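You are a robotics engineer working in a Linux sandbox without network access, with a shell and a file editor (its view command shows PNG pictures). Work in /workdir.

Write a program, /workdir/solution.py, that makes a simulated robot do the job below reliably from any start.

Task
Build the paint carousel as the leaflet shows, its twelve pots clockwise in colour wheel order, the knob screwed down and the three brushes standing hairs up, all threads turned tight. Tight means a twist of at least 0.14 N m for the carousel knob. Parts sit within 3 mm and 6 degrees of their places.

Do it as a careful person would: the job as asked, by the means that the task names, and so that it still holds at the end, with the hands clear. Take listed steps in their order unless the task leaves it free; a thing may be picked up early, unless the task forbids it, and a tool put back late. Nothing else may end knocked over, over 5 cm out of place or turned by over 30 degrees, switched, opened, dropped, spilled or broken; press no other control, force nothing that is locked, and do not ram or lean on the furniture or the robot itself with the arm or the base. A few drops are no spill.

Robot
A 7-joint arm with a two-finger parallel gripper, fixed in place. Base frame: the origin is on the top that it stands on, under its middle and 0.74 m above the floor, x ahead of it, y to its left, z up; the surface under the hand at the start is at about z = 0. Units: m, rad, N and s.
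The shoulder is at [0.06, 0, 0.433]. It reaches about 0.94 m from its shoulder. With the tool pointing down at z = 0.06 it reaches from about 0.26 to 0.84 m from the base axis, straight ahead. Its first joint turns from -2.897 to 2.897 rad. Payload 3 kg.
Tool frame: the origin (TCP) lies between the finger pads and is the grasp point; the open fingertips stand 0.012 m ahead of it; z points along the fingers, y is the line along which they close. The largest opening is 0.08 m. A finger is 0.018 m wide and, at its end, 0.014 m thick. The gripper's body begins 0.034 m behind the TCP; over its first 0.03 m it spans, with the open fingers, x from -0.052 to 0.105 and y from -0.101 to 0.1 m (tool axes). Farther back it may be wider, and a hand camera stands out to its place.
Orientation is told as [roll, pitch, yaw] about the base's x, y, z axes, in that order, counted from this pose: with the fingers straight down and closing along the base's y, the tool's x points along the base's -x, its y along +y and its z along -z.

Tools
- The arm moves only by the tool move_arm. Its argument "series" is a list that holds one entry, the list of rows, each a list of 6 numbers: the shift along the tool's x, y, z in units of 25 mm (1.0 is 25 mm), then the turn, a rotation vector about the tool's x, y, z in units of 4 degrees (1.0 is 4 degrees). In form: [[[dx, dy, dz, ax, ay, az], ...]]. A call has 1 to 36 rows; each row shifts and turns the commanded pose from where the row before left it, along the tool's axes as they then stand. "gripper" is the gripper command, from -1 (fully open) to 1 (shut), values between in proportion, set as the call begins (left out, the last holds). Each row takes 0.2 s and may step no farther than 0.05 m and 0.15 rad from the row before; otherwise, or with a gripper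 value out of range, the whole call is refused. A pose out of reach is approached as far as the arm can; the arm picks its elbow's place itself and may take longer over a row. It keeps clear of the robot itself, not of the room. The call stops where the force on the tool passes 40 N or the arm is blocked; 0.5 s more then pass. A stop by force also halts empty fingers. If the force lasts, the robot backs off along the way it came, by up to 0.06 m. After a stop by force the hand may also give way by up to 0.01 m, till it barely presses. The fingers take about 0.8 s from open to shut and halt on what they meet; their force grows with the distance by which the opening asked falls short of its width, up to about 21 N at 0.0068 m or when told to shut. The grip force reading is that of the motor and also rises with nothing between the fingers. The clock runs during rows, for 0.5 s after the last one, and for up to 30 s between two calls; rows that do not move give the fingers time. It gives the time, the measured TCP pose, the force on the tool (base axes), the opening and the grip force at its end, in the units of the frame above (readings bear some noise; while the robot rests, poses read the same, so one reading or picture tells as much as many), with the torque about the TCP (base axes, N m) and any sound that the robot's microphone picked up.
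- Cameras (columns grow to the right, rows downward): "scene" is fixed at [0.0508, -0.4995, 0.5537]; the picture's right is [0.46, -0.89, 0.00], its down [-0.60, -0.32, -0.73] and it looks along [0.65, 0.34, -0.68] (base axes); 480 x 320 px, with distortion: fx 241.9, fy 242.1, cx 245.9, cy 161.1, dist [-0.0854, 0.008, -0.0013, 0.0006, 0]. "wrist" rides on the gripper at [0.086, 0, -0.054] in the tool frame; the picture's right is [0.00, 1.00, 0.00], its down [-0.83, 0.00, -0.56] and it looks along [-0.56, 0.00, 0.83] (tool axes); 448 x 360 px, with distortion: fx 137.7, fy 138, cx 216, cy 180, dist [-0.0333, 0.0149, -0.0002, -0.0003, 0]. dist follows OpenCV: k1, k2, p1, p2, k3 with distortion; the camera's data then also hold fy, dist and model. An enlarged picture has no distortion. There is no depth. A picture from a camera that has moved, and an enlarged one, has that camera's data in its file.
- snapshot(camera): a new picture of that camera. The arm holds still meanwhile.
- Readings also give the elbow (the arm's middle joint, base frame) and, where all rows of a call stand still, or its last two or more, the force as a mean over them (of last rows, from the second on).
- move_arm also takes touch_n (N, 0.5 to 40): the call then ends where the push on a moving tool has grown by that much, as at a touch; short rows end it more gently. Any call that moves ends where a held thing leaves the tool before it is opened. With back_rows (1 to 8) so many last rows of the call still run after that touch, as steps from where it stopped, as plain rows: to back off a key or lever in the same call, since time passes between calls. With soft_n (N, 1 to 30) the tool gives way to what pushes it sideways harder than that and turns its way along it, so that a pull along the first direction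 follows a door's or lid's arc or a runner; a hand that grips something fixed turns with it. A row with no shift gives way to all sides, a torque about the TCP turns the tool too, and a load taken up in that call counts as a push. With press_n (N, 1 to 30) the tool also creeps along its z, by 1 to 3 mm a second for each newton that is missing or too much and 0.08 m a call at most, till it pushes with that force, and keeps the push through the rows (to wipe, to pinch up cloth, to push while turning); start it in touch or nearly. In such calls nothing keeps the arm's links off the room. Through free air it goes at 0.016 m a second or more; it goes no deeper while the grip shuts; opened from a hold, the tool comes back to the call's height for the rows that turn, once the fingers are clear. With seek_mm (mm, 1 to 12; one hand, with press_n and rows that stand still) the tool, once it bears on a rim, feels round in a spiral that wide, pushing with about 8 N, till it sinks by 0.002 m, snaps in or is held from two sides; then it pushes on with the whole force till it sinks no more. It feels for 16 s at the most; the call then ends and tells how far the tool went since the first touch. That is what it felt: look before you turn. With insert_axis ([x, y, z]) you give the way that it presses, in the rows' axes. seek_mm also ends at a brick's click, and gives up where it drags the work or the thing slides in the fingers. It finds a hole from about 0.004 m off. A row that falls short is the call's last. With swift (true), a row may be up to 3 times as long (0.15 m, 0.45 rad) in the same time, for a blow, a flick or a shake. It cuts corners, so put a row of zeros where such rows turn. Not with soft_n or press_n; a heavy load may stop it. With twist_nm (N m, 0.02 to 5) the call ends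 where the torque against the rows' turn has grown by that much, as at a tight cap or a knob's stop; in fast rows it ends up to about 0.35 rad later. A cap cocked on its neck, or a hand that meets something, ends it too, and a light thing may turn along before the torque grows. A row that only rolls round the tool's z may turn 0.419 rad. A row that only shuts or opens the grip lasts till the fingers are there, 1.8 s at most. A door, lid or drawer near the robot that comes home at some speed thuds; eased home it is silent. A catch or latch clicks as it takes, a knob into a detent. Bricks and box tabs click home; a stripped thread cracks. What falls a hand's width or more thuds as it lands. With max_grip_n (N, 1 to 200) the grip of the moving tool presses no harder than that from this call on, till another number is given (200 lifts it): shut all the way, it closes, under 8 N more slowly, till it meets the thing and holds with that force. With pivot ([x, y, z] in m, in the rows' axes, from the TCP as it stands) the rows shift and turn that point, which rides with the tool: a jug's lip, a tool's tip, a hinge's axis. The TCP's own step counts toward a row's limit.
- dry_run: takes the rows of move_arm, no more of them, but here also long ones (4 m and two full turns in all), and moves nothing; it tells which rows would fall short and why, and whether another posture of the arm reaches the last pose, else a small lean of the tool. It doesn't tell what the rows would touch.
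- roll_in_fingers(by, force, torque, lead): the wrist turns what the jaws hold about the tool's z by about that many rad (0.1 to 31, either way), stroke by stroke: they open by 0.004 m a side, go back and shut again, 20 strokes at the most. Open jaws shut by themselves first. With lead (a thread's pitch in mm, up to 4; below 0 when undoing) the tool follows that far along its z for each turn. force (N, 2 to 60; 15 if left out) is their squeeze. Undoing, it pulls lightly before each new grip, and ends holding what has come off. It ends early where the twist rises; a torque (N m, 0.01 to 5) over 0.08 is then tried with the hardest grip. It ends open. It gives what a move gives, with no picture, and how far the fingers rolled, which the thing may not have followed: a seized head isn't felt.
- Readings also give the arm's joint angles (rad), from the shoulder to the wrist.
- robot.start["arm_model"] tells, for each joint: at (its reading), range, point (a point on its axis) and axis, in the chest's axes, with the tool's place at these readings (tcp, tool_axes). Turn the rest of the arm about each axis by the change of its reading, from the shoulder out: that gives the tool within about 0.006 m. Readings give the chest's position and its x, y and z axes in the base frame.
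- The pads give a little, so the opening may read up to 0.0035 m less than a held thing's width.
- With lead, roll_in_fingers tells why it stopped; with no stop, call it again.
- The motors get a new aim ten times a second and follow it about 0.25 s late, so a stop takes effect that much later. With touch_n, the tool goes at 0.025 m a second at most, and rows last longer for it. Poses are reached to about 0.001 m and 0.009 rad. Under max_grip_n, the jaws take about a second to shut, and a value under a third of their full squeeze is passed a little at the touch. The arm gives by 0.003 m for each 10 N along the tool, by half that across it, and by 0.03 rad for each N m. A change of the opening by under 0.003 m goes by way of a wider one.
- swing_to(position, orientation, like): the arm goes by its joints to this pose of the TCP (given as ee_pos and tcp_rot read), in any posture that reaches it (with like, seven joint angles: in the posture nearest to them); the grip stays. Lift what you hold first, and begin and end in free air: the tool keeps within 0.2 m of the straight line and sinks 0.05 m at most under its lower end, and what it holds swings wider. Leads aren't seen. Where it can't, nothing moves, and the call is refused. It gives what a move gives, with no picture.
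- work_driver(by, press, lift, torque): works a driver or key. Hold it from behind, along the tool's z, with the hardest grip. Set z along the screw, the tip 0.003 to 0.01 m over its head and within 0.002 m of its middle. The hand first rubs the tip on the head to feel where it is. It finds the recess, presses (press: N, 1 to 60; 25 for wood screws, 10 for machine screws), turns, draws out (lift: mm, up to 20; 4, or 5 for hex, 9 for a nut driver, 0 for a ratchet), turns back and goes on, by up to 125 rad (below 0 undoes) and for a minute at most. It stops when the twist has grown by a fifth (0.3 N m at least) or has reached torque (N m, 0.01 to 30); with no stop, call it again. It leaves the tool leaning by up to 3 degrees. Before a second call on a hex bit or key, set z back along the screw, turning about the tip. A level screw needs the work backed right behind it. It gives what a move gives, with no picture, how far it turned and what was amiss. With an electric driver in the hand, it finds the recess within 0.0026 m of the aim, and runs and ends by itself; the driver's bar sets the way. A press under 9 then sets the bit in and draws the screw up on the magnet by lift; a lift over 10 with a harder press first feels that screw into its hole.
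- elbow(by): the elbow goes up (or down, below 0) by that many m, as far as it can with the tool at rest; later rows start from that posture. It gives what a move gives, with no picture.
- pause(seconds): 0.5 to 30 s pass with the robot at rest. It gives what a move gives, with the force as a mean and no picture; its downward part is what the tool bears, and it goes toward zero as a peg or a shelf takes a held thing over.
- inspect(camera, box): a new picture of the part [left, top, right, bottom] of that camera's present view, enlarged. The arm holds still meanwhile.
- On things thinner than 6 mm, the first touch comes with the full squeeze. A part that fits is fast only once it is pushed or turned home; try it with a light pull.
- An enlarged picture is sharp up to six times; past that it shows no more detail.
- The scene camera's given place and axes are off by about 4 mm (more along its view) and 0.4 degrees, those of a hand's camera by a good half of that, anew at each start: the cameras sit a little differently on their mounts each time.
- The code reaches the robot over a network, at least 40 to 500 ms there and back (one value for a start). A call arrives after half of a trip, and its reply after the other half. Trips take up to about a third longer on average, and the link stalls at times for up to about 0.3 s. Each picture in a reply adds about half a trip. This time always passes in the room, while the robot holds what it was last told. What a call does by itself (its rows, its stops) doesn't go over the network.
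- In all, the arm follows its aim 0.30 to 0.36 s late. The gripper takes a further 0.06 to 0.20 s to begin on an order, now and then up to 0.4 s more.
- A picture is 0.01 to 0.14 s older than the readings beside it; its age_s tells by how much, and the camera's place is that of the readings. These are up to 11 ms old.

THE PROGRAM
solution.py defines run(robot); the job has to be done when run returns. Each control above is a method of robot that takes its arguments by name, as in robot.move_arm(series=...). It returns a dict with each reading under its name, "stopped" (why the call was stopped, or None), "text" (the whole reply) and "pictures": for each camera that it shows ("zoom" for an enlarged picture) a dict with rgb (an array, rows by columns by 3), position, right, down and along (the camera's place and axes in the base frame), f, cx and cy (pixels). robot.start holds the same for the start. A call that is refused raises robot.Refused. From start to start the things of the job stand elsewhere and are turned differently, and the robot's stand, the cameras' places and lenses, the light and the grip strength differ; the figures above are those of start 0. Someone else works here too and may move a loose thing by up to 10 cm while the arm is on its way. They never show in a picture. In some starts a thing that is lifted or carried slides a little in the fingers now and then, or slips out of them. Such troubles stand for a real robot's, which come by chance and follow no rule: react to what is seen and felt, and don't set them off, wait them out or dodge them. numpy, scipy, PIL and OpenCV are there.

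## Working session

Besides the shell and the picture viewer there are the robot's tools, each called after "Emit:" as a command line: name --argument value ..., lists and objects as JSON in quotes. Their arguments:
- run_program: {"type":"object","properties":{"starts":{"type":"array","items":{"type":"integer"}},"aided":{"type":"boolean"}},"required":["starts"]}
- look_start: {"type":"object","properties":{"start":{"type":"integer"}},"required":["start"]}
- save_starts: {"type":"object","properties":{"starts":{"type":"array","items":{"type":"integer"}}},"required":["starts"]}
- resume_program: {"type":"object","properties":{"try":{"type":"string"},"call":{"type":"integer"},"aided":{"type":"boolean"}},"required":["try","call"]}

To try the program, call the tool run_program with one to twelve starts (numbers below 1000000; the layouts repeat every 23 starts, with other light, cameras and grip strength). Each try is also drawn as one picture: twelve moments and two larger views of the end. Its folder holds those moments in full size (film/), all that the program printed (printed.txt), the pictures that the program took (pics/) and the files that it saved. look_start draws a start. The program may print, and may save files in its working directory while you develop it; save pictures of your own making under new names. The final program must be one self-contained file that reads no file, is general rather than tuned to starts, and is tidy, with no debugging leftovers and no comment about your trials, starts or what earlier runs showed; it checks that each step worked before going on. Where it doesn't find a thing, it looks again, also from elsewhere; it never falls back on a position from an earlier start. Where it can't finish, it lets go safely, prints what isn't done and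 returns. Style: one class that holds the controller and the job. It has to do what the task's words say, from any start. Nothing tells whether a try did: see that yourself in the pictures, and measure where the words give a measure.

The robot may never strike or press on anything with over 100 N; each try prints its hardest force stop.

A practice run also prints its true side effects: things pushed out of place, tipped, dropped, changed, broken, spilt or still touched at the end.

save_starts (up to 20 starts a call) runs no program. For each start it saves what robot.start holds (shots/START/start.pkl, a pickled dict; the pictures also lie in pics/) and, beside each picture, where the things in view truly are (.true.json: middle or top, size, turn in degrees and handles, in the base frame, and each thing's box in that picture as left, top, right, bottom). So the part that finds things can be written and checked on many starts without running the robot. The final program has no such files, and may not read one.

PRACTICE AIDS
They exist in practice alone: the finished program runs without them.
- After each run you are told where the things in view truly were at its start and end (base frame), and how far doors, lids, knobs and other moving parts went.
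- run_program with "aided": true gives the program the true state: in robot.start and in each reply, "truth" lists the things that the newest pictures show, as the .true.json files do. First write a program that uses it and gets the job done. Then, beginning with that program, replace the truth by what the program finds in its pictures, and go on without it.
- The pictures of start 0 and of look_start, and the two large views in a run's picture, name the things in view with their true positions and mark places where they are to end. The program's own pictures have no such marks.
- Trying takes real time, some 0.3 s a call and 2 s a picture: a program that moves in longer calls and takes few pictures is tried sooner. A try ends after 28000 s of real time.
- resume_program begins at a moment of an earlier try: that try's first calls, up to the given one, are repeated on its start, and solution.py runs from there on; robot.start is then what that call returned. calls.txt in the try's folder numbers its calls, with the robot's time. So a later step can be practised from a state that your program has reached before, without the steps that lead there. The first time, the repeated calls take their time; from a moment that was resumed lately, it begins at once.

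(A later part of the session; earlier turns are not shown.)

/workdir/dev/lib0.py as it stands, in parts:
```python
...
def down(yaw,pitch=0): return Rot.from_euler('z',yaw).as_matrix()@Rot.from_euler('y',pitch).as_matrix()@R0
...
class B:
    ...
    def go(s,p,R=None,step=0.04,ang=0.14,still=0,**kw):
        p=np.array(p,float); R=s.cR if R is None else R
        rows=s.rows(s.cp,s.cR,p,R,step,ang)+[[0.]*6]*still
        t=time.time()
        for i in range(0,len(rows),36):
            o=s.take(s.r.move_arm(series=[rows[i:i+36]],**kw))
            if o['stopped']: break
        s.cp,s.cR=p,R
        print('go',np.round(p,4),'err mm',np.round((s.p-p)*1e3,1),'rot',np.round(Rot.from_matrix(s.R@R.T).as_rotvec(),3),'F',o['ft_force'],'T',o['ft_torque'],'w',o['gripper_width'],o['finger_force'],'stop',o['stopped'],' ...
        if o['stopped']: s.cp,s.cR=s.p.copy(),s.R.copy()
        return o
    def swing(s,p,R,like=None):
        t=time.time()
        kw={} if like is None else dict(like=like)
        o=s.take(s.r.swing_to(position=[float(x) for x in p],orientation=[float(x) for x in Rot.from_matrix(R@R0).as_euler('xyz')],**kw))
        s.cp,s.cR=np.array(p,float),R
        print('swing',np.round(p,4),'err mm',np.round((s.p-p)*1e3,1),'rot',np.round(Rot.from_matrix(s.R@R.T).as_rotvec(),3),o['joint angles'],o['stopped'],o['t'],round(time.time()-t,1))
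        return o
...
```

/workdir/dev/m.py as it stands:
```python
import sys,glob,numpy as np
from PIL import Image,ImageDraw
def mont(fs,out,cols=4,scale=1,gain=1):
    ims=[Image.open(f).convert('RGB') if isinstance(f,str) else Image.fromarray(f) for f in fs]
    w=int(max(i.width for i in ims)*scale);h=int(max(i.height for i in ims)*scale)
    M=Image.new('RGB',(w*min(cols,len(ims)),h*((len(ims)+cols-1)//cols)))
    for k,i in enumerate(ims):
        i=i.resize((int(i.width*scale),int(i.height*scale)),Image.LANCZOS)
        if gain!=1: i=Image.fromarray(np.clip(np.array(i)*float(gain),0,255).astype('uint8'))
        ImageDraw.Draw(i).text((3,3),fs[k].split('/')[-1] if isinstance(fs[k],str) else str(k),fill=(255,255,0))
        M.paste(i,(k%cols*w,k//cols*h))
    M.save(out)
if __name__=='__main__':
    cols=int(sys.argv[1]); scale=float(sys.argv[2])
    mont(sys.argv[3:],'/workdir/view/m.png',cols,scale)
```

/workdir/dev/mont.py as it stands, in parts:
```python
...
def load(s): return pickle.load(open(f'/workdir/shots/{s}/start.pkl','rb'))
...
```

View /workdir/view/m.png

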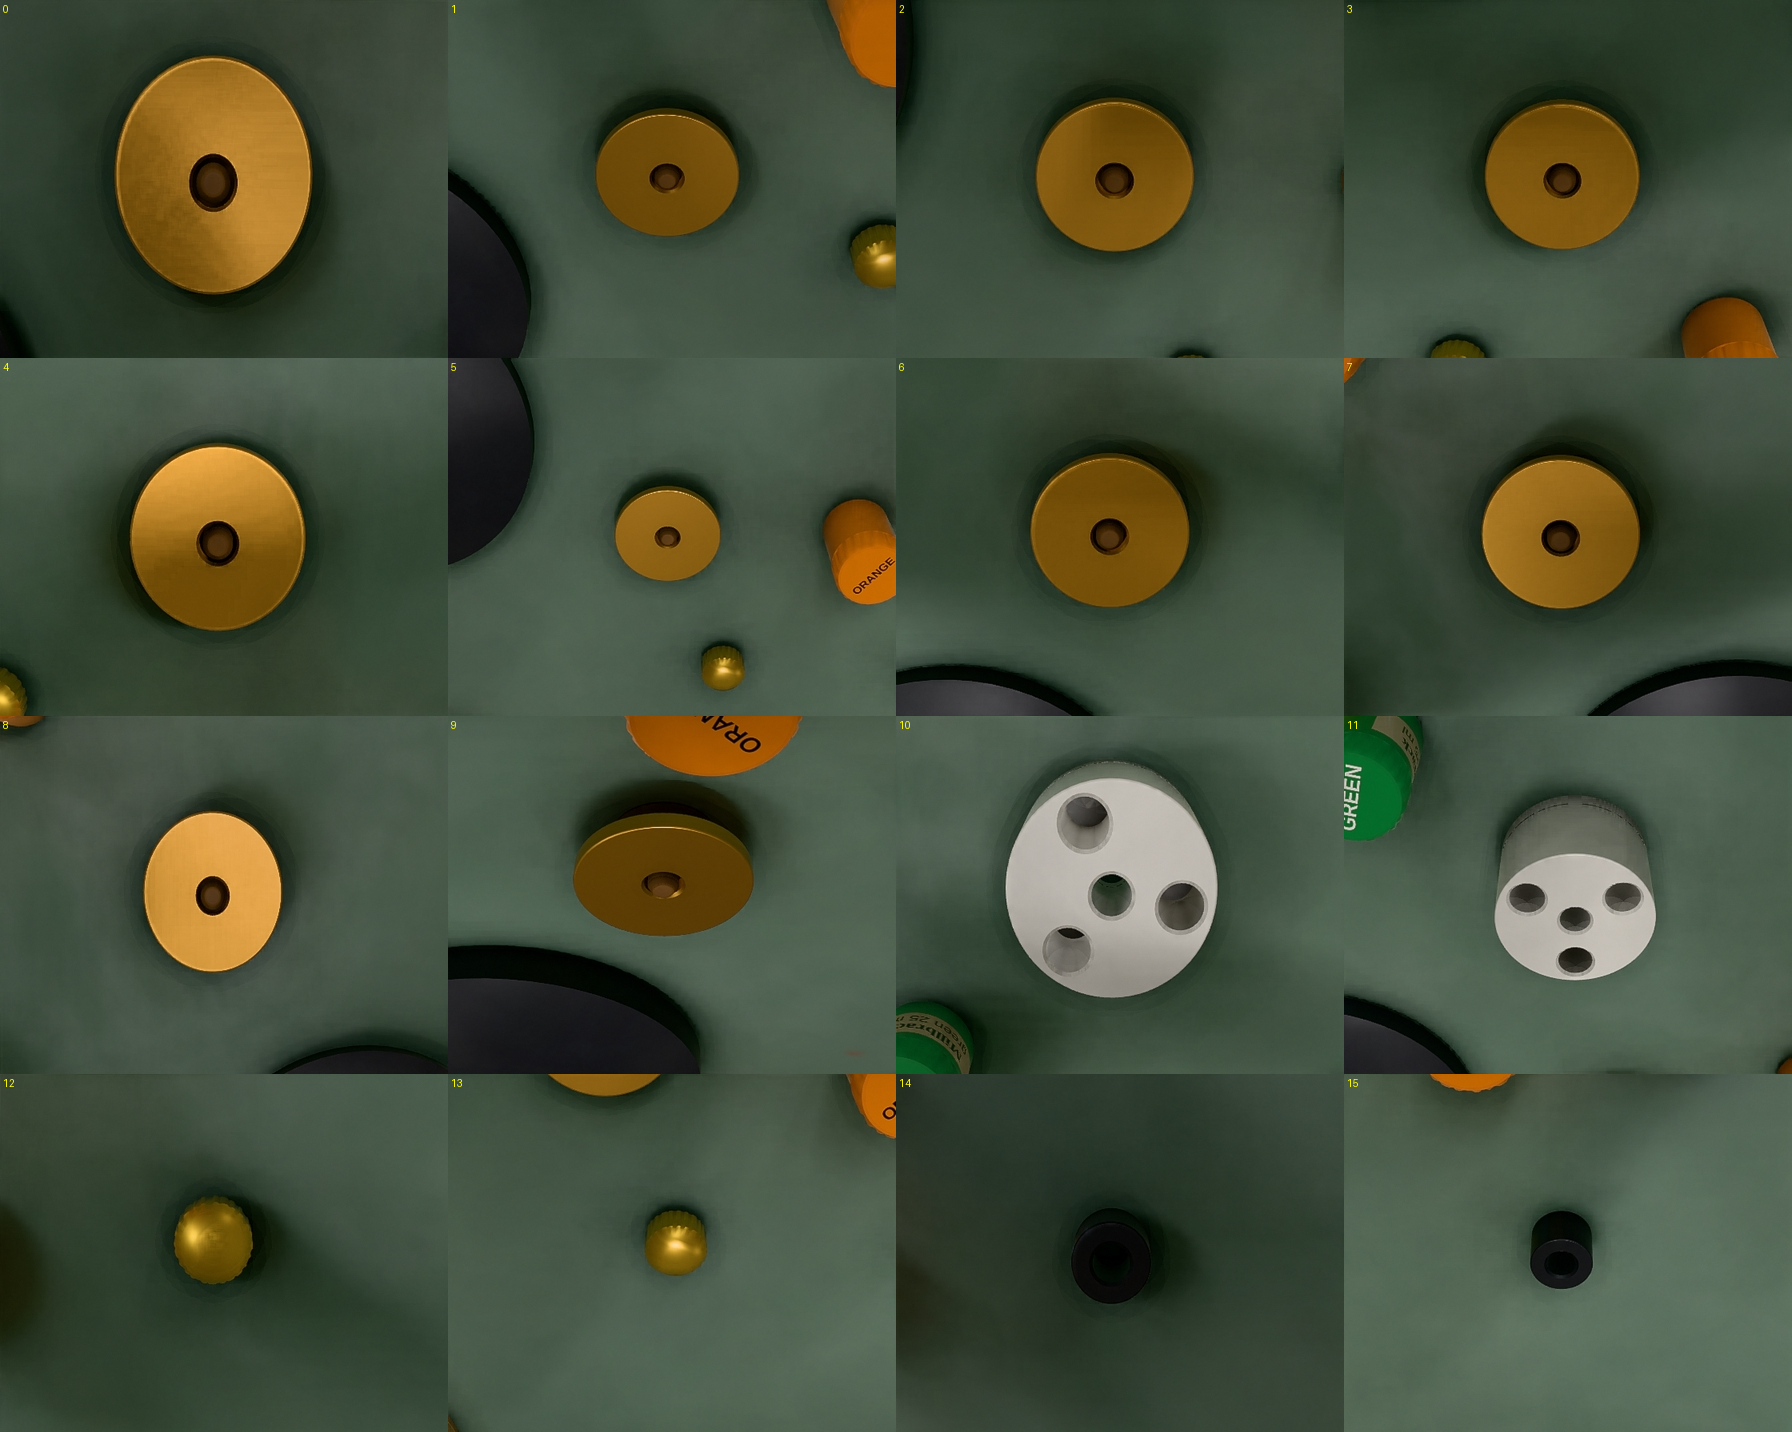

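View /workdir/view/m1.png

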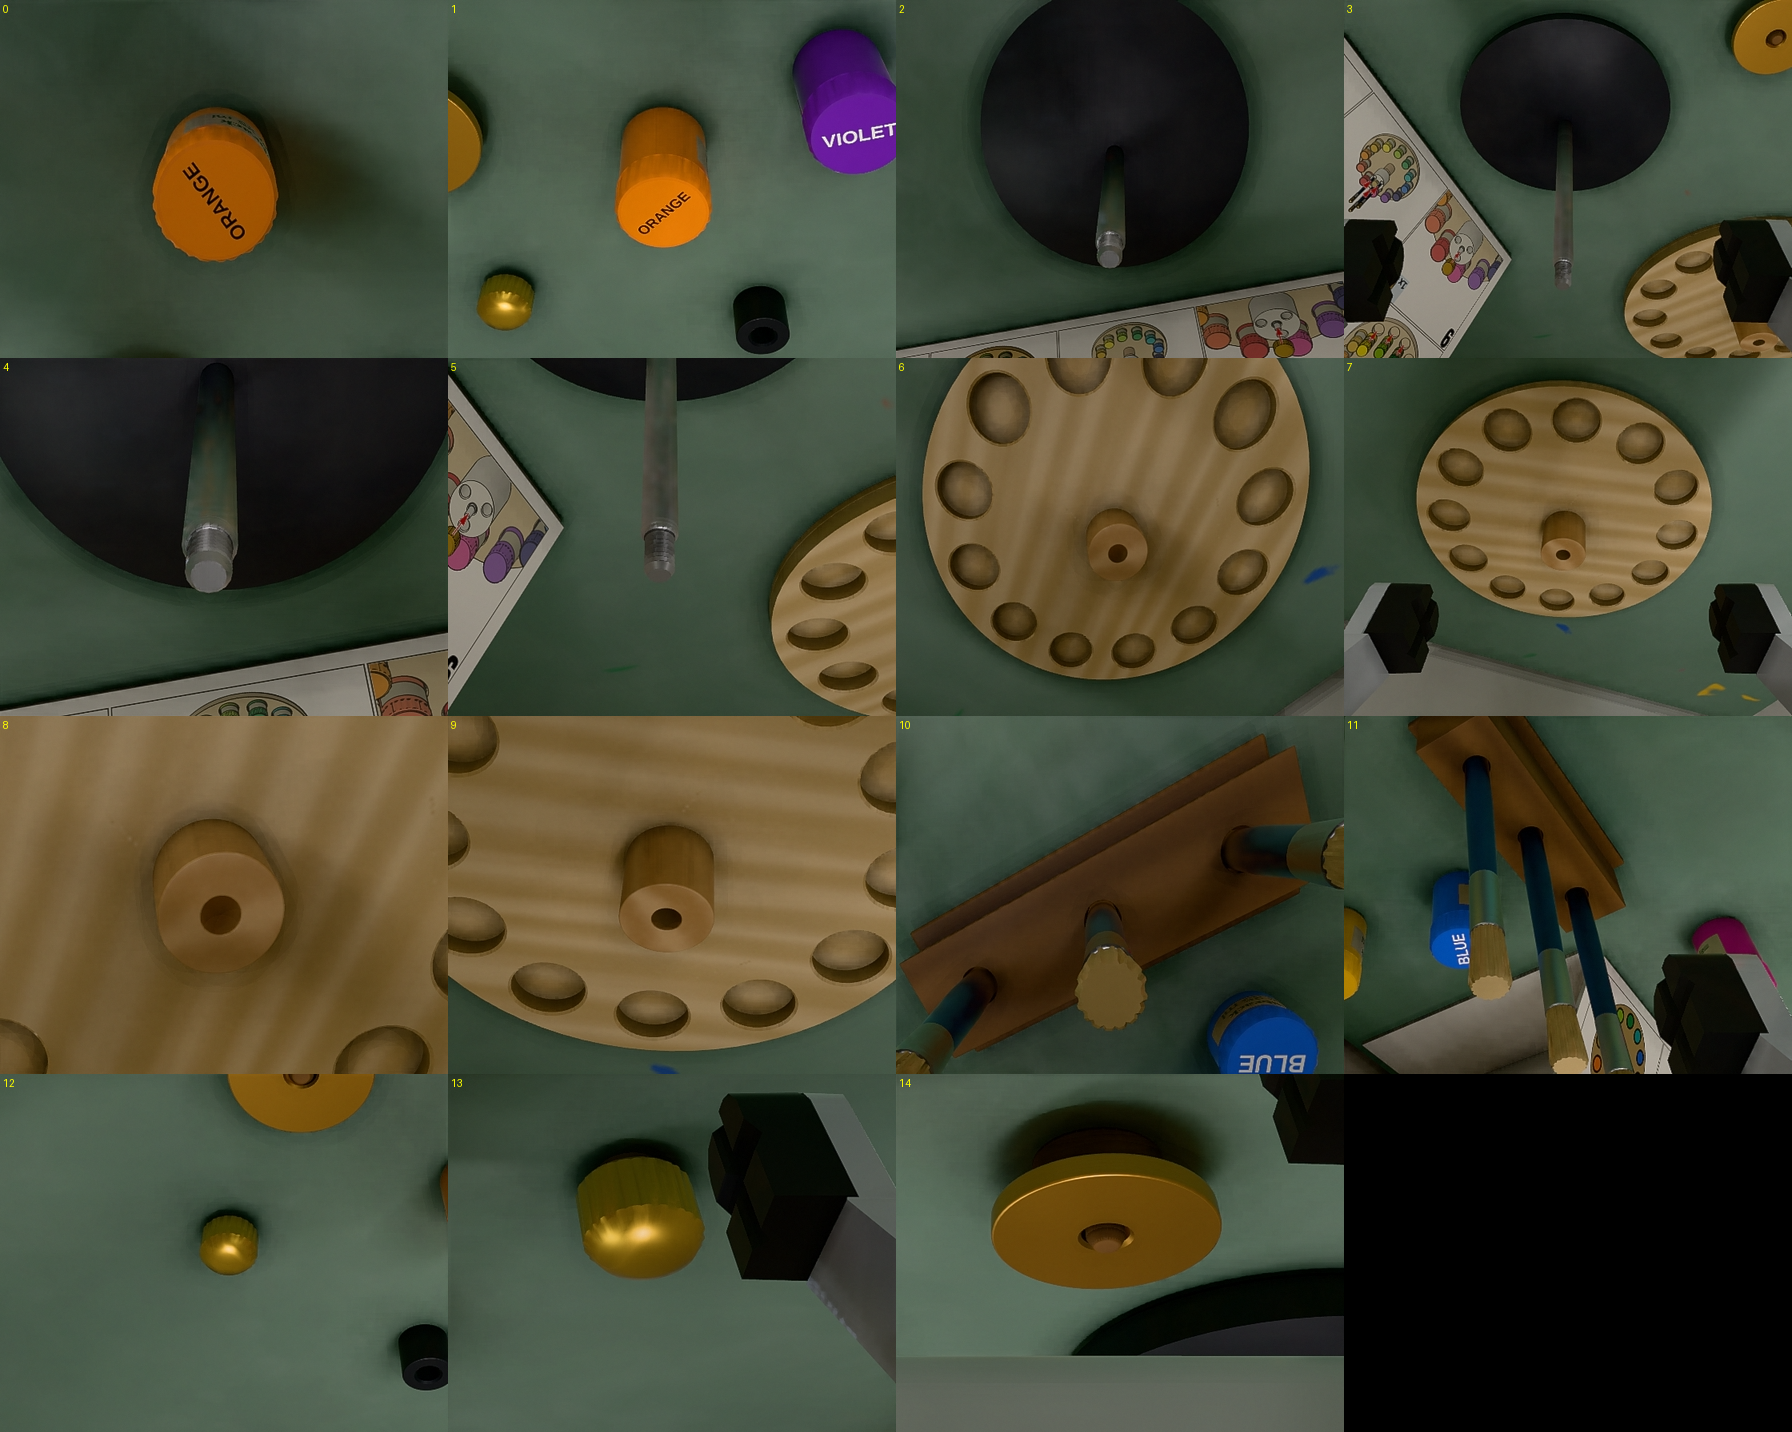

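```bash
cd /workdir; cat > dev/v0.py <<'E'
import numpy as np, cv2, pickle
from scipy.spatial.transform import Rotation as Rot
from scipy.optimize import least_squares
CAL=np.zeros(6)
def mk(p):
    v=dict(p); im=p['rgb'].astype(np.float32)
    v['img']=cv2.GaussianBlur(np.log(im+12),(0,0),0.8)
    v['M0']=Rot.from_matrix(np.array([p['right'],p['down'],p['along']])).as_matrix(); return v
def pose(v,cal): return v['position']+v['M0'].T@cal[:3], Rot.from_rotvec(cal[3:]).as_matrix()@v['M0']
def proj(v,P,cal):
    c,M=pose(v,cal); q=(P-c)@M.T
    return q[...,:2]/q[...,2:]*v['f']+[v['cx'],v['cy']]
def back(v,uv,z,cal):
    c,M=pose(v,cal); uv=np.array(uv,float); d=np.concatenate([(uv-[v['cx'],v['cy']])/v['f'],np.ones(uv.shape[:-1]+(1,))],-1)@M
    return c+d*((z-c[2])/d[...,2:])
def ring(x,y,z,r,a):
    return np.c_[x+r*np.cos(a),y+r*np.sin(a),z+0*a], np.c_[-np.sin(a),np.cos(a),0*a]
def arc(v,x,y,z,r,part='all',n=60):
    c=v['position']; az=np.arctan2(c[1]-y,c[0]-x); h=np.arccos(min(1,r/np.hypot(c[0]-x,c[1]-y)))
    a={'all':np.linspace(0,2*np.pi,n,endpoint=False),'near':az+np.linspace(-h,h,n//2)*.9,'far':az+np.linspace(h,2*np.pi-h,n//2)}[part]
    return ring(x,y,z,r,a)
def sides(v,x,y,z0,z1,r,n=12):
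    c=v['position']; az=np.arctan2(c[1]-y,c[0]-x); h=np.arccos(min(1,r/np.hypot(c[0]-x,c[1]-y)))
    z=np.linspace(z0,z1,n)
    P=np.vstack([np.c_[0*z+x+r*np.cos(az+s*h),0*z+y+r*np.sin(az+s*h),z] for s in(-1,1)])
    return P,np.tile([0,0,1.],(2*n,1))
def cat(*a): return np.vstack([p for p,t in a]),np.vstack([t for p,t in a])
def edges(v,P,T,cal,k):
    uv=proj(v,P,cal); t=proj(v,P+1e-4*T,cal)-uv; t/=np.linalg.norm(t,axis=1)[:,None]+1e-12; n=np.c_[t[:,1],-t[:,0]]
    s=np.arange(-k-1,k+1.01,0.5)
    g=0
    for o in(-1,0,1):
        q=(uv[:,None]+o*t[:,None]+s[None,:,None]*n[:,None]).astype(np.float32)
        g=g+cv2.remap(v['img'],q[...,0],q[...,1],cv2.INTER_LINEAR,borderMode=cv2.BORDER_REPLICATE)/3
    g=np.linalg.norm(g[:,2:]-g[:,:-2],axis=2); s=s[1:-1]
    i=1+np.argmax((g*np.exp(-.5*(s/k)**2))[:,1:-1],1); r=np.arange(len(P))
    a,b,c=g[r,i-1],g[r,i],g[r,i+1]
    d=s[i]+0.5*np.clip(0.5*(a-c)/np.minimum(a-2*b+c,-1e-9),-1,1)
    H,W=v['img'].shape[:2]
    ok=(uv[:,0]>3)&(uv[:,0]<W-4)&(uv[:,1]>3)&(uv[:,1]<H-4)&(b>=a)&(b>=c)
    return uv+d[:,None]*n,n,ok*np.minimum(b/0.08,1)
def fit(views,model,x0,ks=(16,10,6,3,2),cal=None,prior=None):
    x=np.array(x0,float)
    getcal=(lambda x:x[-6:]) if cal is None else (lambda x:cal)
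    for k in ks:
        E=[edges(v,*model(v,x),getcal(x),k) for v in views]
        def res(x):
            r=[((proj(v,model(v,x)[0],getcal(x))-e)*n).sum(1)*w for v,(e,n,w) in zip(views,E)]
            if prior is not None: r.append(prior(x))
            return np.concatenate(r)
        s=least_squares(res,x,loss='cauchy',f_scale=max(0.5,k/5),x_scale=1e-3); x=s.x
    return x,s.fun
def draw(v,P,cal,sc=1):
    im=cv2.resize(np.clip(v['rgb']*1.4,0,255).astype('uint8'),None,fx=sc,fy=sc,interpolation=cv2.INTER_CUBIC)
    for u in proj(v,P,cal): cv2.circle(im,tuple(int(round(((a+.5)*sc-.5)*8)) for a in u),6,(255,0,255),-1,cv2.LINE_AA,3)
    return im
E
cat > dev/t1.py <<'E'
from v0 import *
from m import mont
np.set_printoptions(precision=2,suppress=True,linewidth=150)
L=pickle.load(open('../runs/006_start10/log.pkl','rb'))
V=[mk(o['pictures']['zoom']) for o in L]
print([(v['f'],v['cx'],v['cy'],v['rgb'].shape) for v in V[:3]])
Z=np.zeros(6)
def washer(v,x): return cat(arc(v,x[0],x[1],0.0168,x[2],'far'),arc(v,x[0],x[1],0.012,x[2],'near',30))
x,r=fit(V[:10],washer,[0.237,0.478,0.026,0,0,0,0,0,0],ks=(24,16,10,6,3,2))
print(x*1e3,np.median(abs(r)))
cal=x[3:]
for v in V[:10]+[V[30]]:
    y,r=fit([v],washer,x[:3],cal=cal,ks=(4,2)); print((y-x[:3])*1e3,np.median(abs(r)))
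np.save('cal10.npy',cal)
def go(name,idx,model,x0,ks=(12,8,5,3,2)):
    x,r=fit([V[i] for i in idx],model,x0,ks,cal); print(name,x*1e3,np.median(abs(r)))
    return [draw(V[i],model(V[i],x)[0],cal) for i in idx]
ims=[]
def cyl(v,x): return cat(arc(v,x[0],x[1],x[2],x[3]),sides(v,x[0],x[1],0.003,x[2],x[3]))
c=back(V[10],[215,180],0.04,cal); print(c)
ims+=go('block',[10,11],cyl,[c[0],c[1],0.04,0.029])
ims+=go('sleeve',[14,15],cyl,[0.066,0.502,0.02,0.012])
ims+=go('pot',[16,17],lambda v,x:cat(arc(v,x[0],x[1],x[2],x[3]),sides(v,x[0],x[1],0.033,x[2],x[3]),arc(v,x[0],x[1],0.0005,x[4],'near')),[0.149,0.442,0.046,0.017,0.016])
ims+=go('foot',[18,19],lambda v,x:cat(arc(v,x[0],x[1],x[2],x[3],'far'),arc(v,x[0],x[1],0,x[3],'near')),[0.383,0.489,0.012,0.075])
ims+=go('tt',[22,23],lambda v,x:cat(arc(v,x[0],x[1],x[2],x[3],'far'),arc(v,x[0],x[1],0,x[3],'near')),[0.3,0.784,0.016,0.126])
ims+=go('hub',[24,25],lambda v,x:cat(arc(v,x[0],x[1],x[2],x[3]),arc(v,x[0],x[1],x[2],x[4])),[0.3,0.784,0.048,0.018,0.0055])
mont(ims,'../view/m.png',4)
E
cd dev; python3 t1.py
```

```text
[(787.5, 217.8, 714.4, (358, 448, 3)), (807.6, 223.9, 223.2, (358, 448, 3)), (805.4, 223.7, 352.5, (358, 448, 3))]
[236.47 477.7   25.74   1.62   0.3   -6.7    5.75  -3.41  -0.01] 0.09122004035832165
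[0.15 0.42 1.27] 0.001836836269959008
[ 0.01 -0.33  0.07] 0.10652274579570147
[ 0.04 -0.21  0.08] 0.07943127741532592
[0.06 0.21 0.12] 0.07512184056208379
[-0.65  0.11 -0.24] 0.19936145368322852
[ 0.01 -0.07  0.  ] 0.04719974567337249
[-0.41 -0.37  0.13] 0.08908715636587453
[-0.34  0.19  0.11] 0.0591329041363331
[-0.21  0.13 -0.26] 0.023558744361169923
[0.12 0.11 0.05] 0.050939852329446395
[ 1.37 -0.71  0.34] 0.08926969473544803
[0.28 0.33 0.04]
block [277.   328.74  39.48  29.14] 0.29104431875324377
sleeve [ 65.44 501.88  18.91  11.87] 0.1448731912667387
pot [148.27 441.26  43.06  17.34  16.39] 0.01640164420378667
foot [383.   488.39  11.36  75.02] 0.06050321527865445
tt [299.98 783.14  12.8  126.02] 0.006675572333741675
hub [299.37 782.72  47.78  17.86   5.72] 0.211119647163599
```

View /workdir/view/m.png

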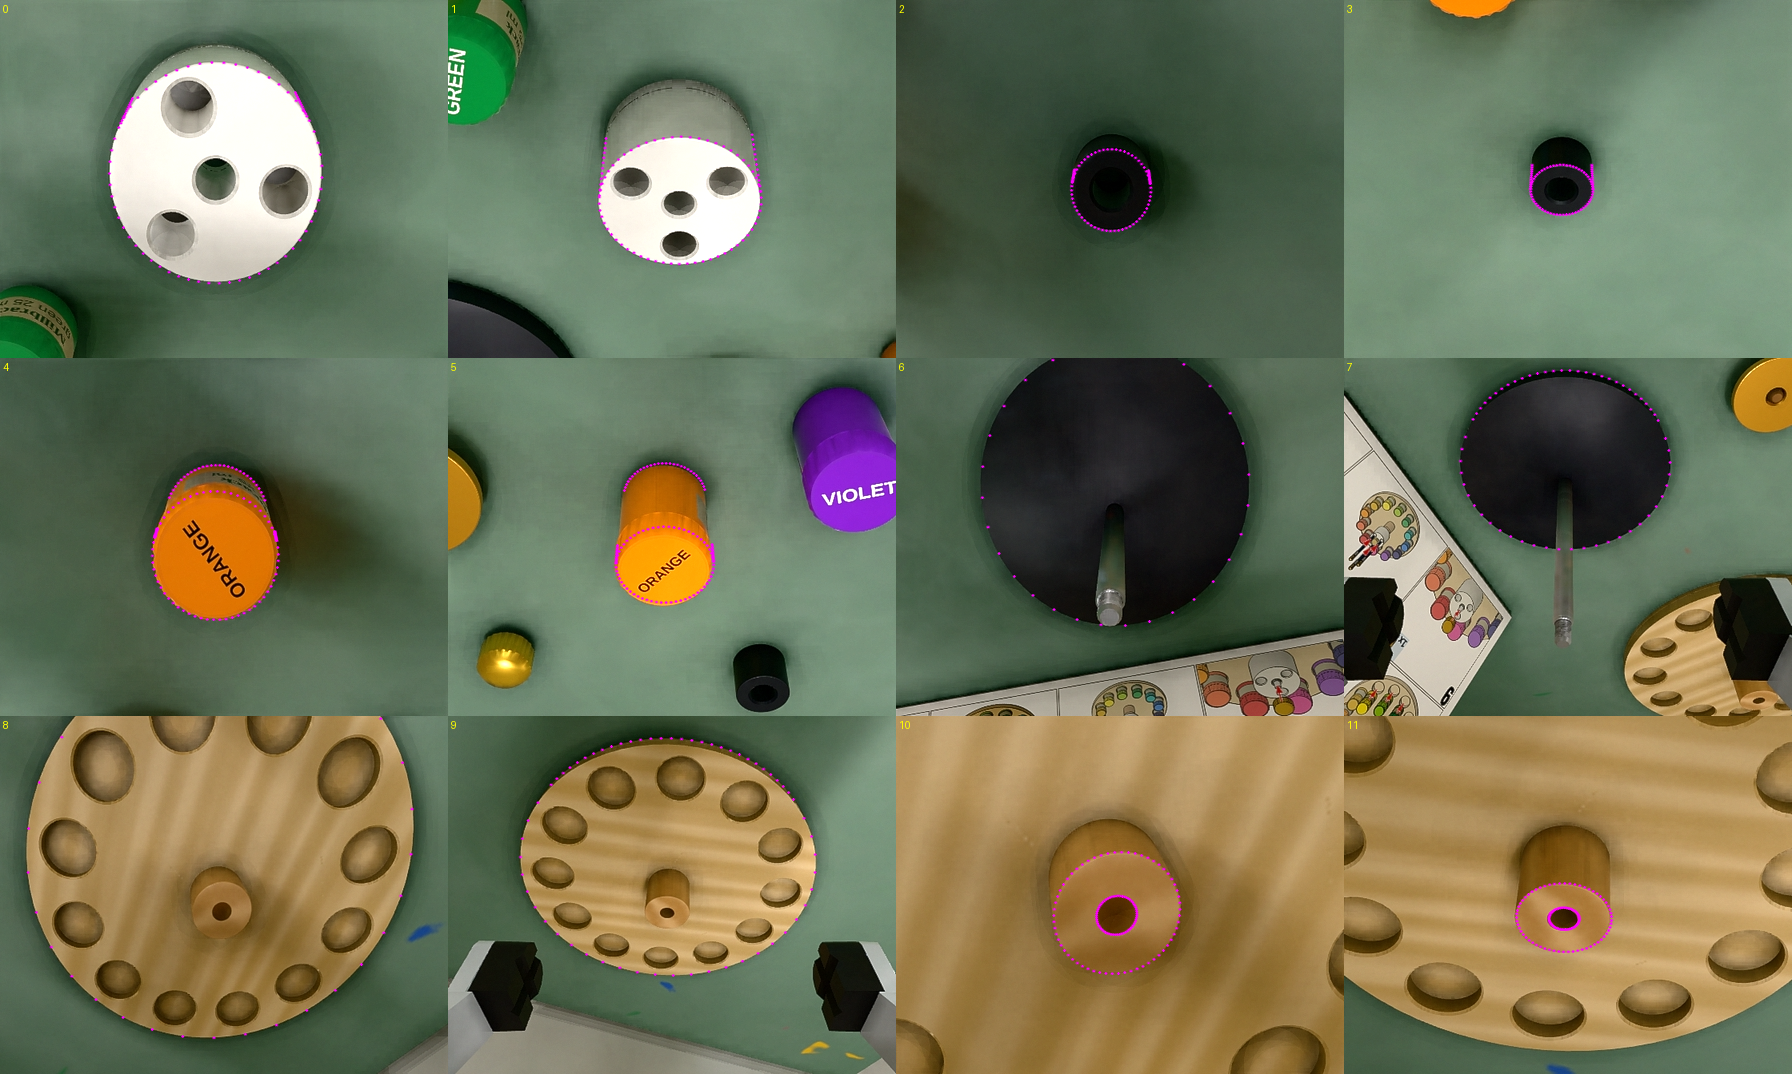

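```bash
cd /workdir/dev; sed -i "s|v\['img'\]=cv2.GaussianBlur(np.log(im+12),(0,0),0.8)|v['img']=cv2.GaussianBlur(im,(0,0),0.8)/np.median(im)|" v0.py; cat > t2.py <<'E'
from v0 import *
from m import mont
np.set_printoptions(precision=2,suppress=True,linewidth=150)
L=pickle.load(open('../runs/006_start10/log.pkl','rb'))
V=[mk(o['pictures']['zoom']) for o in L]
def washer(v,x): return cat(arc(v,x[0],x[1],0.0168,x[2],'far'),arc(v,x[0],x[1],0.012,x[2],'near',30))
x,r=fit(V[:10]+[V[30]],washer,[0.2365,0.4777,0.026,0.0016,0,-0.006,0.005,-0.003,0],ks=(10,6,3,2))
print(x*1e3,np.median(abs(r)))
cal=x[3:]
for v in V[:10]+[V[30]]:
    y,r=fit([v],washer,x[:3],cal=cal,ks=(4,2)); print((y-x[:3])*1e3,np.median(abs(r)))
def tri(obs):
    A=np.zeros((3,3));b=np.zeros(3)
    for i,uv in obs:
        c,M=pose(V[i],cal); d=back(V[i],uv,0,cal)-c; d/=np.linalg.norm(d); Q=np.eye(3)-np.outer(d,d); A+=Q; b+=Q@c
    return np.linalg.solve(A,b)
def go(name,idx,model,x0,ks=(8,5,3,2)):
    x,r=fit([V[i] for i in idx],model,x0,ks,cal); print(name,x*1e3,np.median(abs(r)))
    return [draw(V[i],model(V[i],x)[0],cal,1) for i in idx]
ims=[]
c=np.array([0.2994,0.783]); p=back(V[25],[205,296],0.014,cal); a0=np.arctan2(p[1]-c[1],p[0]-c[0]); print('pocket R',np.hypot(*(p[:2]-c)))
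ims+=go('pockets',[22,23,25],lambda v,x:cat(*[arc(v,x[0]+x[3]*np.cos(x[4]+k*np.pi/6),x[1]+x[3]*np.sin(x[4]+k*np.pi/6),x[2],x[5],n=24) for k in range(12)]),[*c,0.014,np.hypot(*(p[:2]-c)),a0,0.018])
p=back(V[10],[284,190],0.04,cal); c=np.array([0.277,0.3287]); a0=np.arctan2(p[1]-c[1],p[0]-c[0])
ims+=go('holes',[10,11],lambda v,x:cat(arc(v,x[0],x[1],x[2],x[6]),*[arc(v,x[0]+x[3]*np.cos(x[4]+k*np.pi*2/3),x[1]+x[3]*np.sin(x[4]+k*np.pi*2/3),x[2],x[5],n=24) for k in range(3)]),[*c,0.04,0.019,a0,0.006,0.0055],ks=(5,3,2))
ims+=go('post',[20,21],lambda v,x:cat(sides(v,x[0],x[1],0.03,0.125,x[2]),sides(v,x[0],x[1],0.137,0.143,x[3],6),arc(v,x[0],x[1],x[5],x[4],'far',20)),[0.383,0.4884,0.005,0.004,0.003,0.147])
k=tri([(12,(213,166)),(13,(227,178))]); print('knob',k)
ims+=go('knob',[12,13,28,29],lambda v,x:cat(arc(v,x[0],x[1],x[2],x[3],'far'),sides(v,x[0],x[1],x[4],x[2],x[3]),arc(v,x[0],x[1],x[4],x[3],'near')),[k[0],k[1],0.018,0.0115,0.005])
print('brush top',tri([(26,(216,277)),(27,(224,350))]),'hole',tri([(26,(207,203)),(27,(186,120))]),'holes',back(V[26],[[80,268],[207,203],[345,132]],0.04,cal))
print('corners',tri([(26,(398,31)),(27,(279,190))]), back(V[26],[[398,31],[4,250],[60,340],[367,18],[16,216]],0.04,cal))
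print('hole L',tri([(26,(80,268)),(27,(133,50))]),'hole R',tri([(26,(345,132)),(27,(233,181))]))
mont(ims,'../view/m.png',4)
E
python3 t2.py
```

```text
[236.33 477.69  25.44   1.74  -0.23  -6.31   6.77  -3.53   1.34] 0.04887053760268011
[0.08 0.2  0.14] 0.08059080524114855
[ 0.23  0.38 -0.52] 0.21473054818417864
[ 0.02  0.33 -0.31] 0.175529313282353
[-0.3   0.26 -0.31] 0.1478677509413229
[-0.34  0.12 -0.04] 0.2264816667964286
[-0.45  0.81 -0.69] 0.21405247889044154
[-0.51 -0.39  0.31] 0.07052046778823867
[ 0.26 -0.14 -0.27] 0.2989801408874795
[-0.01  0.02 -0.01] 0.027018452199071515
[-0.33  0.07  0.35] 0.04650455553567496
[ 0.69 -0.19  0.6 ] 0.08747296436347607
pocket R 0.09564981743593932
pockets [ 299.59  782.71   11.49  100.04 1917.79   17.52] 0.13556684527123836
holes [ 276.75  328.67   38.49   19.53 1693.55    6.35    5.55] 0.11259795784158377
post [382.68 487.99   5.03   4.04   2.51 146.89] 0.04686390087907487
knob [0.17 0.55 0.01]
knob [171.42 546.39  14.76  11.77   4.12] 0.12470904550394639
brush top [0.48 0.09 0.15] hole [0.48 0.09 0.03] holes [[0.47 0.04 0.04]
 [0.47 0.09 0.04]
 [0.47 0.13 0.04]]
corners [0.46 0.15 0.03] [[0.46 0.15 0.04]
 [0.46 0.02 0.04]
 [0.49 0.02 0.04]
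 [0.45 0.15 0.04]
 [0.45 0.03 0.04]]
hole L [0.48 0.04 0.04] hole R [0.48 0.13 0.04]
```

View /workdir/view/m.png

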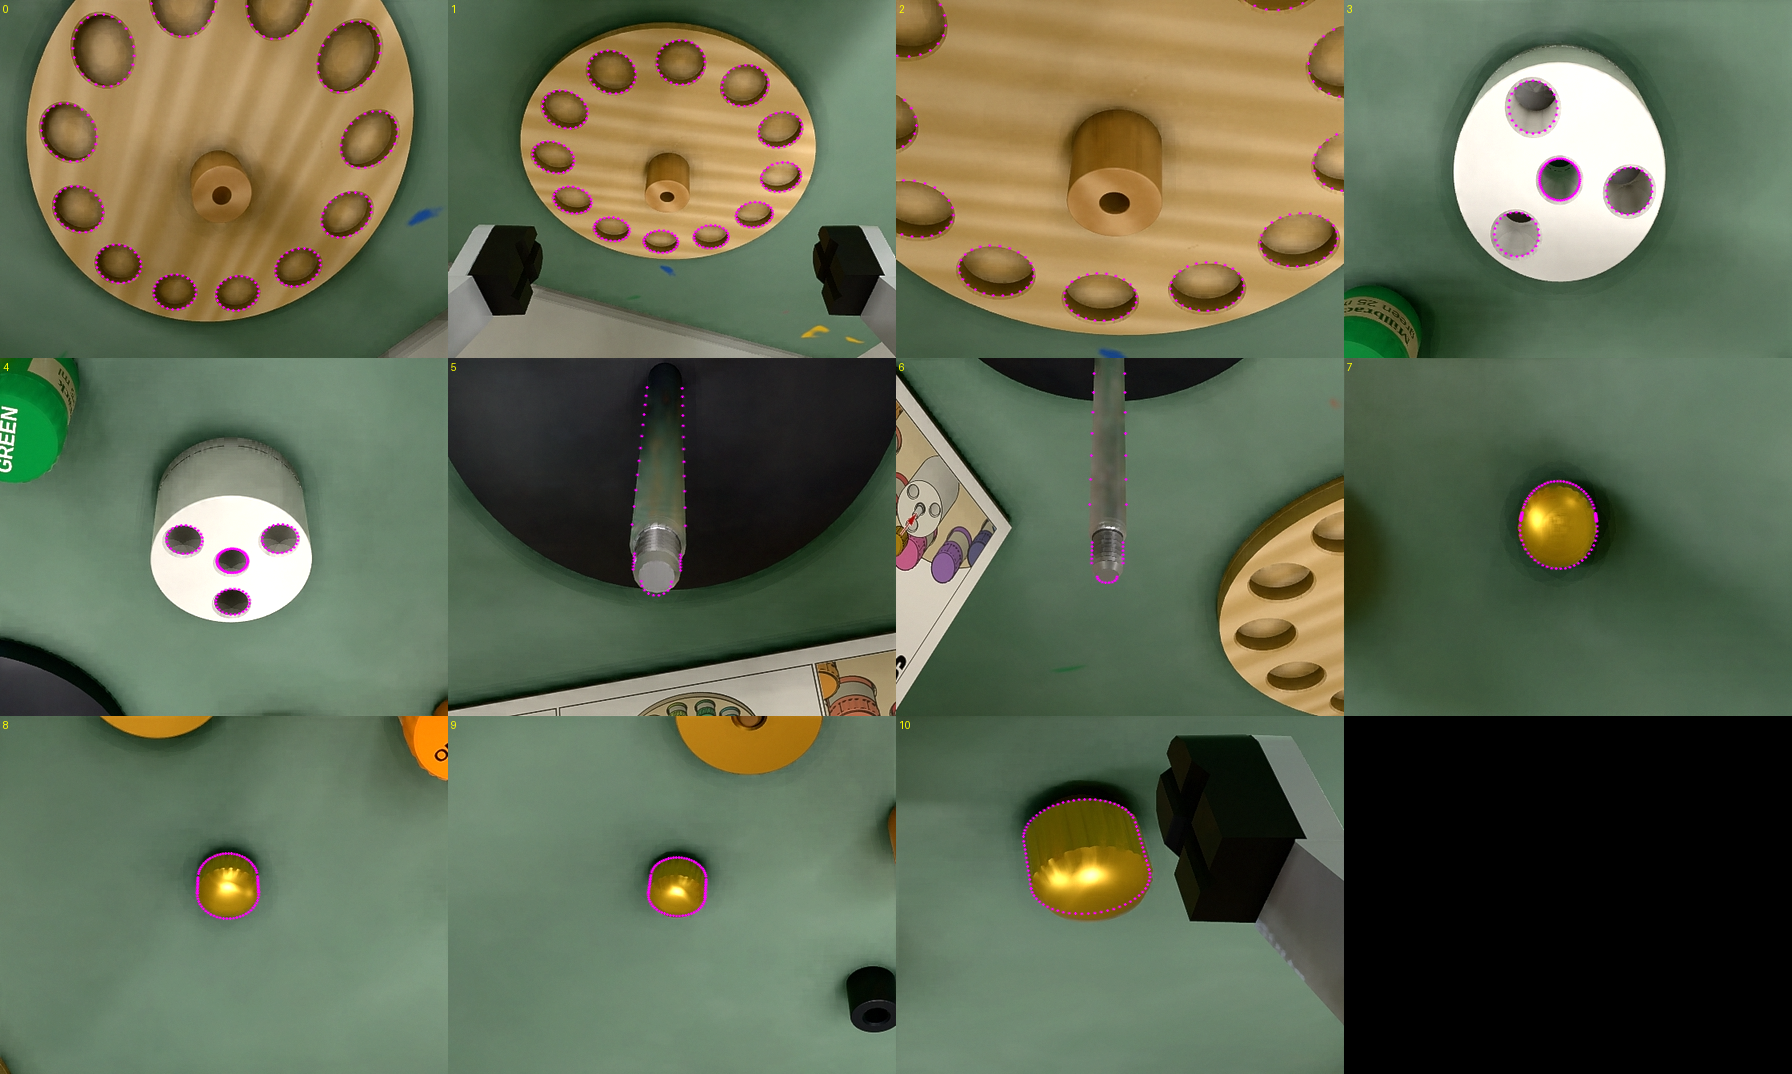

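```bash
cd /workdir; python3 - <<'E'
s=open('dev/lib0.py').read()
s=s.replace("if o['stopped']: s.cp,s.cR=s.p.copy(),s.R.copy()","if o['stopped'] or np.linalg.norm(s.p-p)>0.006: s.cp,s.cR=s.p.copy(),s.R.copy()")
open('dev/lib0.py','w').write(s)
E
cat dev/lib0.py > solution.py; cat >> solution.py <<'E'
def run(robot):
    import cv2
    b=B(robot); sc=robot.start['pictures']['scene']
    def shot(P,half):
        M=np.array([sc['right'],sc['down'],sc['along']]); q=M@(P-sc['position']); u,v=q[:2]/q[2]*sc['f']+[sc['cx'],sc['cy']]
        o=robot.inspect(camera='scene',box=[int(max(0,u-half)),int(max(0,v-half*2/3)),int(u+half),int(v+half*2/3)]); o['p']=b.p;o['R']=b.R; b.log.append(o)
    P=np.array([0.5,0.0,0.2]); d=P-sc['position']; az=np.arctan2(d[1],d[0]); el=np.arcsin(-d[2]/np.linalg.norm(d)); print(az,el)
    b.go([0.5,0.0,0.3])
    R=down(az,el-0.3); 
    b.go(P+[0,0,0.05],down(az-np.pi/2)); shot(b.p+[0,0,0.06],90)
    b.go(P+[0,0,0.05],Rot.from_rotvec(np.array([-np.sin(az),np.cos(az),0])*0.35).as_matrix()@down(az-np.pi/2)); shot(b.p+[0,0,0.06],90)
    b.go(P+[0,0,0.05],down(az-np.pi)); shot(b.p+[0,0,0.06],90)
    b.go(P+[0,0,0.05],down(az-np.pi*1.25),gripper=1); shot(b.p+[0,0,0.06],90)
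    for i in range(3):
        o=robot.pause(seconds=0.5); print(o['ee_pos'],o['tcp_rot'],o['ft_force'])
    for k in range(4):
        b.go(b.cp+[0.02,-0.01,0])
        for i in range(2):
            o=robot.pause(seconds=0.5); print(o['ee_pos'],o['tcp_rot'],o['ft_force'])
    for k in range(6): b.go(b.cp+[0.0005,0,0],still=1)
    print(robot.dry_run(series=[[[20,0,0,0,0,0],[0,0,30,0,0,0]]]))
    print(robot.dry_run(series=[[[1,0,0,0,0,0],[0,0,1,0,0,0]]]))
    pickle.dump(b.log,open('log.pkl','wb'))
E
```

```text
(no output)
```

Emit:
run_program --starts '[9]'

```text
start 9: the program ran to its end; ended at 35 s after 32 calls; force stops 0; side effects: none; picture: runs/007_start9/film.png
truly, at the start (base frame, m): carousel foot middle [0.28, 0.348, 0.074], turned 0.0 degrees; bronze washer middle [0.172, 0.129, 0.014], turned -8.0 degrees; pot turntable middle [-0.045, 0.323, 0.024], turned -13.0 degrees; red paint pot middle [0.762, 0.295, 0.023], turned 45.0 degrees; coral paint pot middle [0.703, 0.508, 0.023], turned 84.0 degrees; orange paint pot middle [0.307, 0.461, 0.023], turned 28.0 degrees; amber paint pot middle [0.49, 0.265, 0.023], turned -121.0 degrees; yellow paint pot middle [0.395, 0.388, 0.023], turned 155.0 degrees; lime paint pot middle [0.801, 0.367, 0.023], turned 36.0 degrees; green paint pot middle [0.417, 0.315, 0.023], turned -91.0 degrees; teal paint pot middle [0.445, 0.115, 0.023], turned 142.0 degrees; blue paint pot middle [0.558, 0.605, 0.023], turned 105.0 degrees; indigo paint pot middle [0.488, 0.382, 0.023], turned -113.0 degrees; violet paint pot middle [0.595, 0.331, 0.023], turned -117.0 degrees; magenta paint pot middle [0.551, 0.39, 0.023], turned -81.0 degrees; spacer sleeve middle [0.208, 0.197, 0.01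], turned 108.0 degrees
truly, at the end (base frame, m): carousel foot middle [0.28, 0.348, 0.074], turned 0.0 degrees; bronze washer middle [0.172, 0.129, 0.014], turned -8.0 degrees; pot turntable middle [-0.045, 0.323, 0.024], turned -13.0 degrees; red paint pot middle [0.762, 0.295, 0.023], turned 45.0 degrees; coral paint pot middle [0.703, 0.508, 0.023], turned 84.0 degrees; orange paint pot middle [0.307, 0.461, 0.023], turned 28.0 degrees; amber paint pot middle [0.49, 0.265, 0.023], turned -121.0 degrees; yellow paint pot middle [0.395, 0.388, 0.023], turned 155.0 degrees; lime paint pot middle [0.801, 0.367, 0.023], turned 36.0 degrees; green paint pot middle [0.417, 0.315, 0.023], turned -91.0 degrees; teal paint pot middle [0.445, 0.115, 0.023], turned 142.0 degrees; blue paint pot middle [0.558, 0.605, 0.023], turned 105.0 degrees; indigo paint pot middle [0.488, 0.382, 0.023], turned -113.0 degrees; violet paint pot middle [0.595, 0.331, 0.023], turned -117.0 degrees; magenta paint pot middle [0.551, 0.39, 0.023], turned -81.0 degrees; spacer sleeve middle [0.208, 0.197, 0.01], turned 108.0 degrees
.01  0.25] err mm [-0.3  0.  -0.7] rot [-0.002 -0.001  0.   ] F [0.1, -0.3, -0.1] T [0.01, 0.01, -0.03] w 0.0001 29.6 stop None t 16.3 0.9
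[0.5197, -0.0099, 0.2493] [0.0, -0.004, -1.028] [0.3, -0.1, -0.1]
[0.5197, -0.0099, 0.2493] [0.0, -0.004, -1.028] [-0.2, -0.1, 0.7]
go [ 0.54 -0.02  0.25] err mm [-0.1 -0.2 -0.7] rot [-0.002 -0.001  0.   ] F [0.3, -0.4, 0.5] T [-0.01, 0.01, 0.02] w 0.0001 29.3 stop None t 19.4 0.8
[0.5398, -0.0202, 0.2493] [0.0, -0.004, -1.028] [-0.2, -0.2, -0.3]
[0.5398, -0.0202, 0.2493] [0.0, -0.004, -1.028] [-0.2, 0.2, 0.8]
go [ 0.56 -0.03  0.25] err mm [-0.4  0.2 -0.1] rot [-0.002 -0.001  0.   ] F [0.9, -0.1, -0.1] T [-0.01, 0.02, 0.02] w 0.0001 29.4 stop None t 22.4 0.6
[0.5594, -0.0298, 0.2496] [0.0, -0.004, -1.028] [-0.4, 0.1, 0.1]
[0.5594, -0.0298, 0.2496] [0.0, -0.004, -1.028] [-0.1, -0.4, 0.0]
go [ 0.58 -0.04  0.25] err mm [-0.7 -0.3 -0.3] rot [-0.002 -0.001  0.   ] F [1.0, -0.1, -0.6] T [-0.05, 0.02, -0.02] w 0.0001 29.1 stop None t 25.5 0.6
[0.5793, -0.0404, 0.2497] [0.0, -0.004, -1.028] [-1.4, 0.3, 0.3]
[0.5793, -0.0404, 0.2497] [0.0, -0.004, -1.028] [-0.6, 0.9, -0.5]
go [ 0.5805 -0.04    0.25  ] err mm [-1.2 -0.4 -0.3] rot [-0.003 -0.002  0.   ] F [0.3, 0.5, 0.4] T [0.01, 0.01, -0.01] w 0.0001 29.3 stop None t 28.7 0.6
go [ 0.581 -0.04   0.25 ] err mm [-0.3  0.1 -0.5] rot [-0.003 -0.002  0.   ] F [0.6, -0.4, 0.4] T [0.01, 0.03, 0.0] w 0.0001 29.4 stop None t 29.8 1.2
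go [ 0.5815 -0.04    0.25  ] err mm [-0.8  0.  -0.4] rot [-0.003 -0.002  0.   ] F [0.6, -0.7, 0.3] T [0.02, 0.02, 0.04] w 0.0001 29.6 stop None t 31.0 0.8
go [ 0.582 -0.04   0.25 ] err mm [-0.2 -0.7 -0.5] rot [-0.003 -0.002  0.   ] F [0.2, 0.2, -0.6] T [0.01, 0.0, -0.02] w 0.0001 29.2 stop None t 32.1 0.9
go [ 0.5825 -0.04    0.25  ] err mm [-0.7 -0.7 -0.5] rot [-0.003 -0.002  0.   ] F [-0.6, 0.3, -0.4] T [0.02, -0.01, 0.02] w 0.0001 29.3 stop None t 33.2 0.8
go [ 0.583 -0.04   0.25 ] err mm [-0.1 -0.3 -0.5] rot [-0.003 -0.002  0.   ] F [-0.4, -0.6, -1.1] T [-0.03, 0.03, -0.01] w 0.0001 29.9 stop None t 34.4 0.9
{'stopped': None, 'text': 'would fall short: row 2 (row 2: joint 2 at its end (1 is at the shoulder); short by 0.212 m and 0.0 rad; no clear posture reaches the last pose from here)', 'would fall short': 'row 2 (row 2: joint 2 at its end (1 is at the shoulder); short by 0.212 m and 0.0 rad; no clear posture reaches the last pose from here)', 'pictures': {}}
{'stopped': None, 'text': 'every row is in reach', 'every row is in reach': '', 'pictures': {}}
```

```bash
cd /workdir; head -12 runs/007_start9/printed.txt; cat > dev/t3.py <<'E'
from v0 import *
from m import mont
L=pickle.load(open('../runs/007_start9/log.pkl','rb'))
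ims=[]
for k,o in enumerate(L):
    v=mk(o['pictures']['zoom']); sc=1.8
    im=cv2.resize(v['rgb'],None,fx=sc,fy=sc,interpolation=cv2.INTER_CUBIC)
    ax=0 if k<2 else 1
    def px(a,z):
        q=np.zeros(3);q[ax]=a;q[2]=z
        return tuple(int(t) for t in (proj(v,o['p']+o['R']@q,np.zeros(6))+.5)*sc)
    if k<3:
        for a in np.arange(-0.12,0.121,0.02):
            for z in np.arange(-0.2,0.021,0.02):
                cv2.circle(im,px(a,z),2,(255,0,0) if abs(a)<1e-6 or abs(z)<1e-6 else (0,255,255),-1)
    ims.append(im)
mont(ims,'../view/m.png',2)
E
cd dev; python3 t3.py
```

```text
2.8986107278255875 0.6506798415634462
go [0.5 0.  0.3] err mm [-0.3 -0.3 -0.2] rot [0.002 0.    0.   ] F [-0.2, 0.2, 0.4] T [-0.01, -0.02, 0.01] w 0.0799 0.0 stop None t 2.5 1.8
go [0.5  0.   0.25] err mm [-0.5 -0.2  0. ] rot [0.006 0.002 0.   ] F [-0.7, 0.6, -0.8] T [0.0, 0.0, 0.01] w 0.0799 0.0 stop None t 5.2 1.9
go [0.5  0.   0.25] err mm [-0.7 -0.4 -0.3] rot [0.    0.001 0.   ] F [0.3, 0.8, -0.8] T [0.0, -0.01, 0.03] w 0.0799 0.0 stop None t 6.9 1.2
go [0.5  0.   0.25] err mm [-0.2 -0.7 -0.8] rot [ 0.001 -0.002 -0.   ] F [0.3, 0.2, 0.1] T [-0.01, 0.0, 0.01] w 0.0799 0.1 stop None t 10.1 2.3
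go [0.5  0.   0.25] err mm [ 0.1 -0.1 -0.8] rot [-0.003 -0.002 -0.002] F [0.6, 0.2, 0.1] T [0.02, 0.02, -0.01] w 0.0001 29.7 stop None t 12.2 1.1
[0.5002, 0.0, 0.2492] [0.0, -0.004, -1.028] [0.8, -0.3, 0.4]
[0.5002, -0.0001, 0.2492] [0.0, -0.004, -1.028] [-0.6, 0.9, 0.0]
[0.5002, -0.0001, 0.2492] [0.0, -0.004, -1.028] [0.8, -0.8, 0.4]
go [ 0.52 -0.01  0.25] err mm [-0.3  0.  -0.7] rot [-0.002 -0.001  0.   ] F [0.1, -0.3, -0.1] T [0.01, 0.01, -0.03] w 0.0001 29.6 stop None t 16.3 0.9
[0.5197, -0.0099, 0.2493] [0.0, -0.004, -1.028] [0.3, -0.1, -0.1]
[0.5197, -0.0099, 0.2493] [0.0, -0.004, -1.028] [-0.2, -0.1, 0.7]
```

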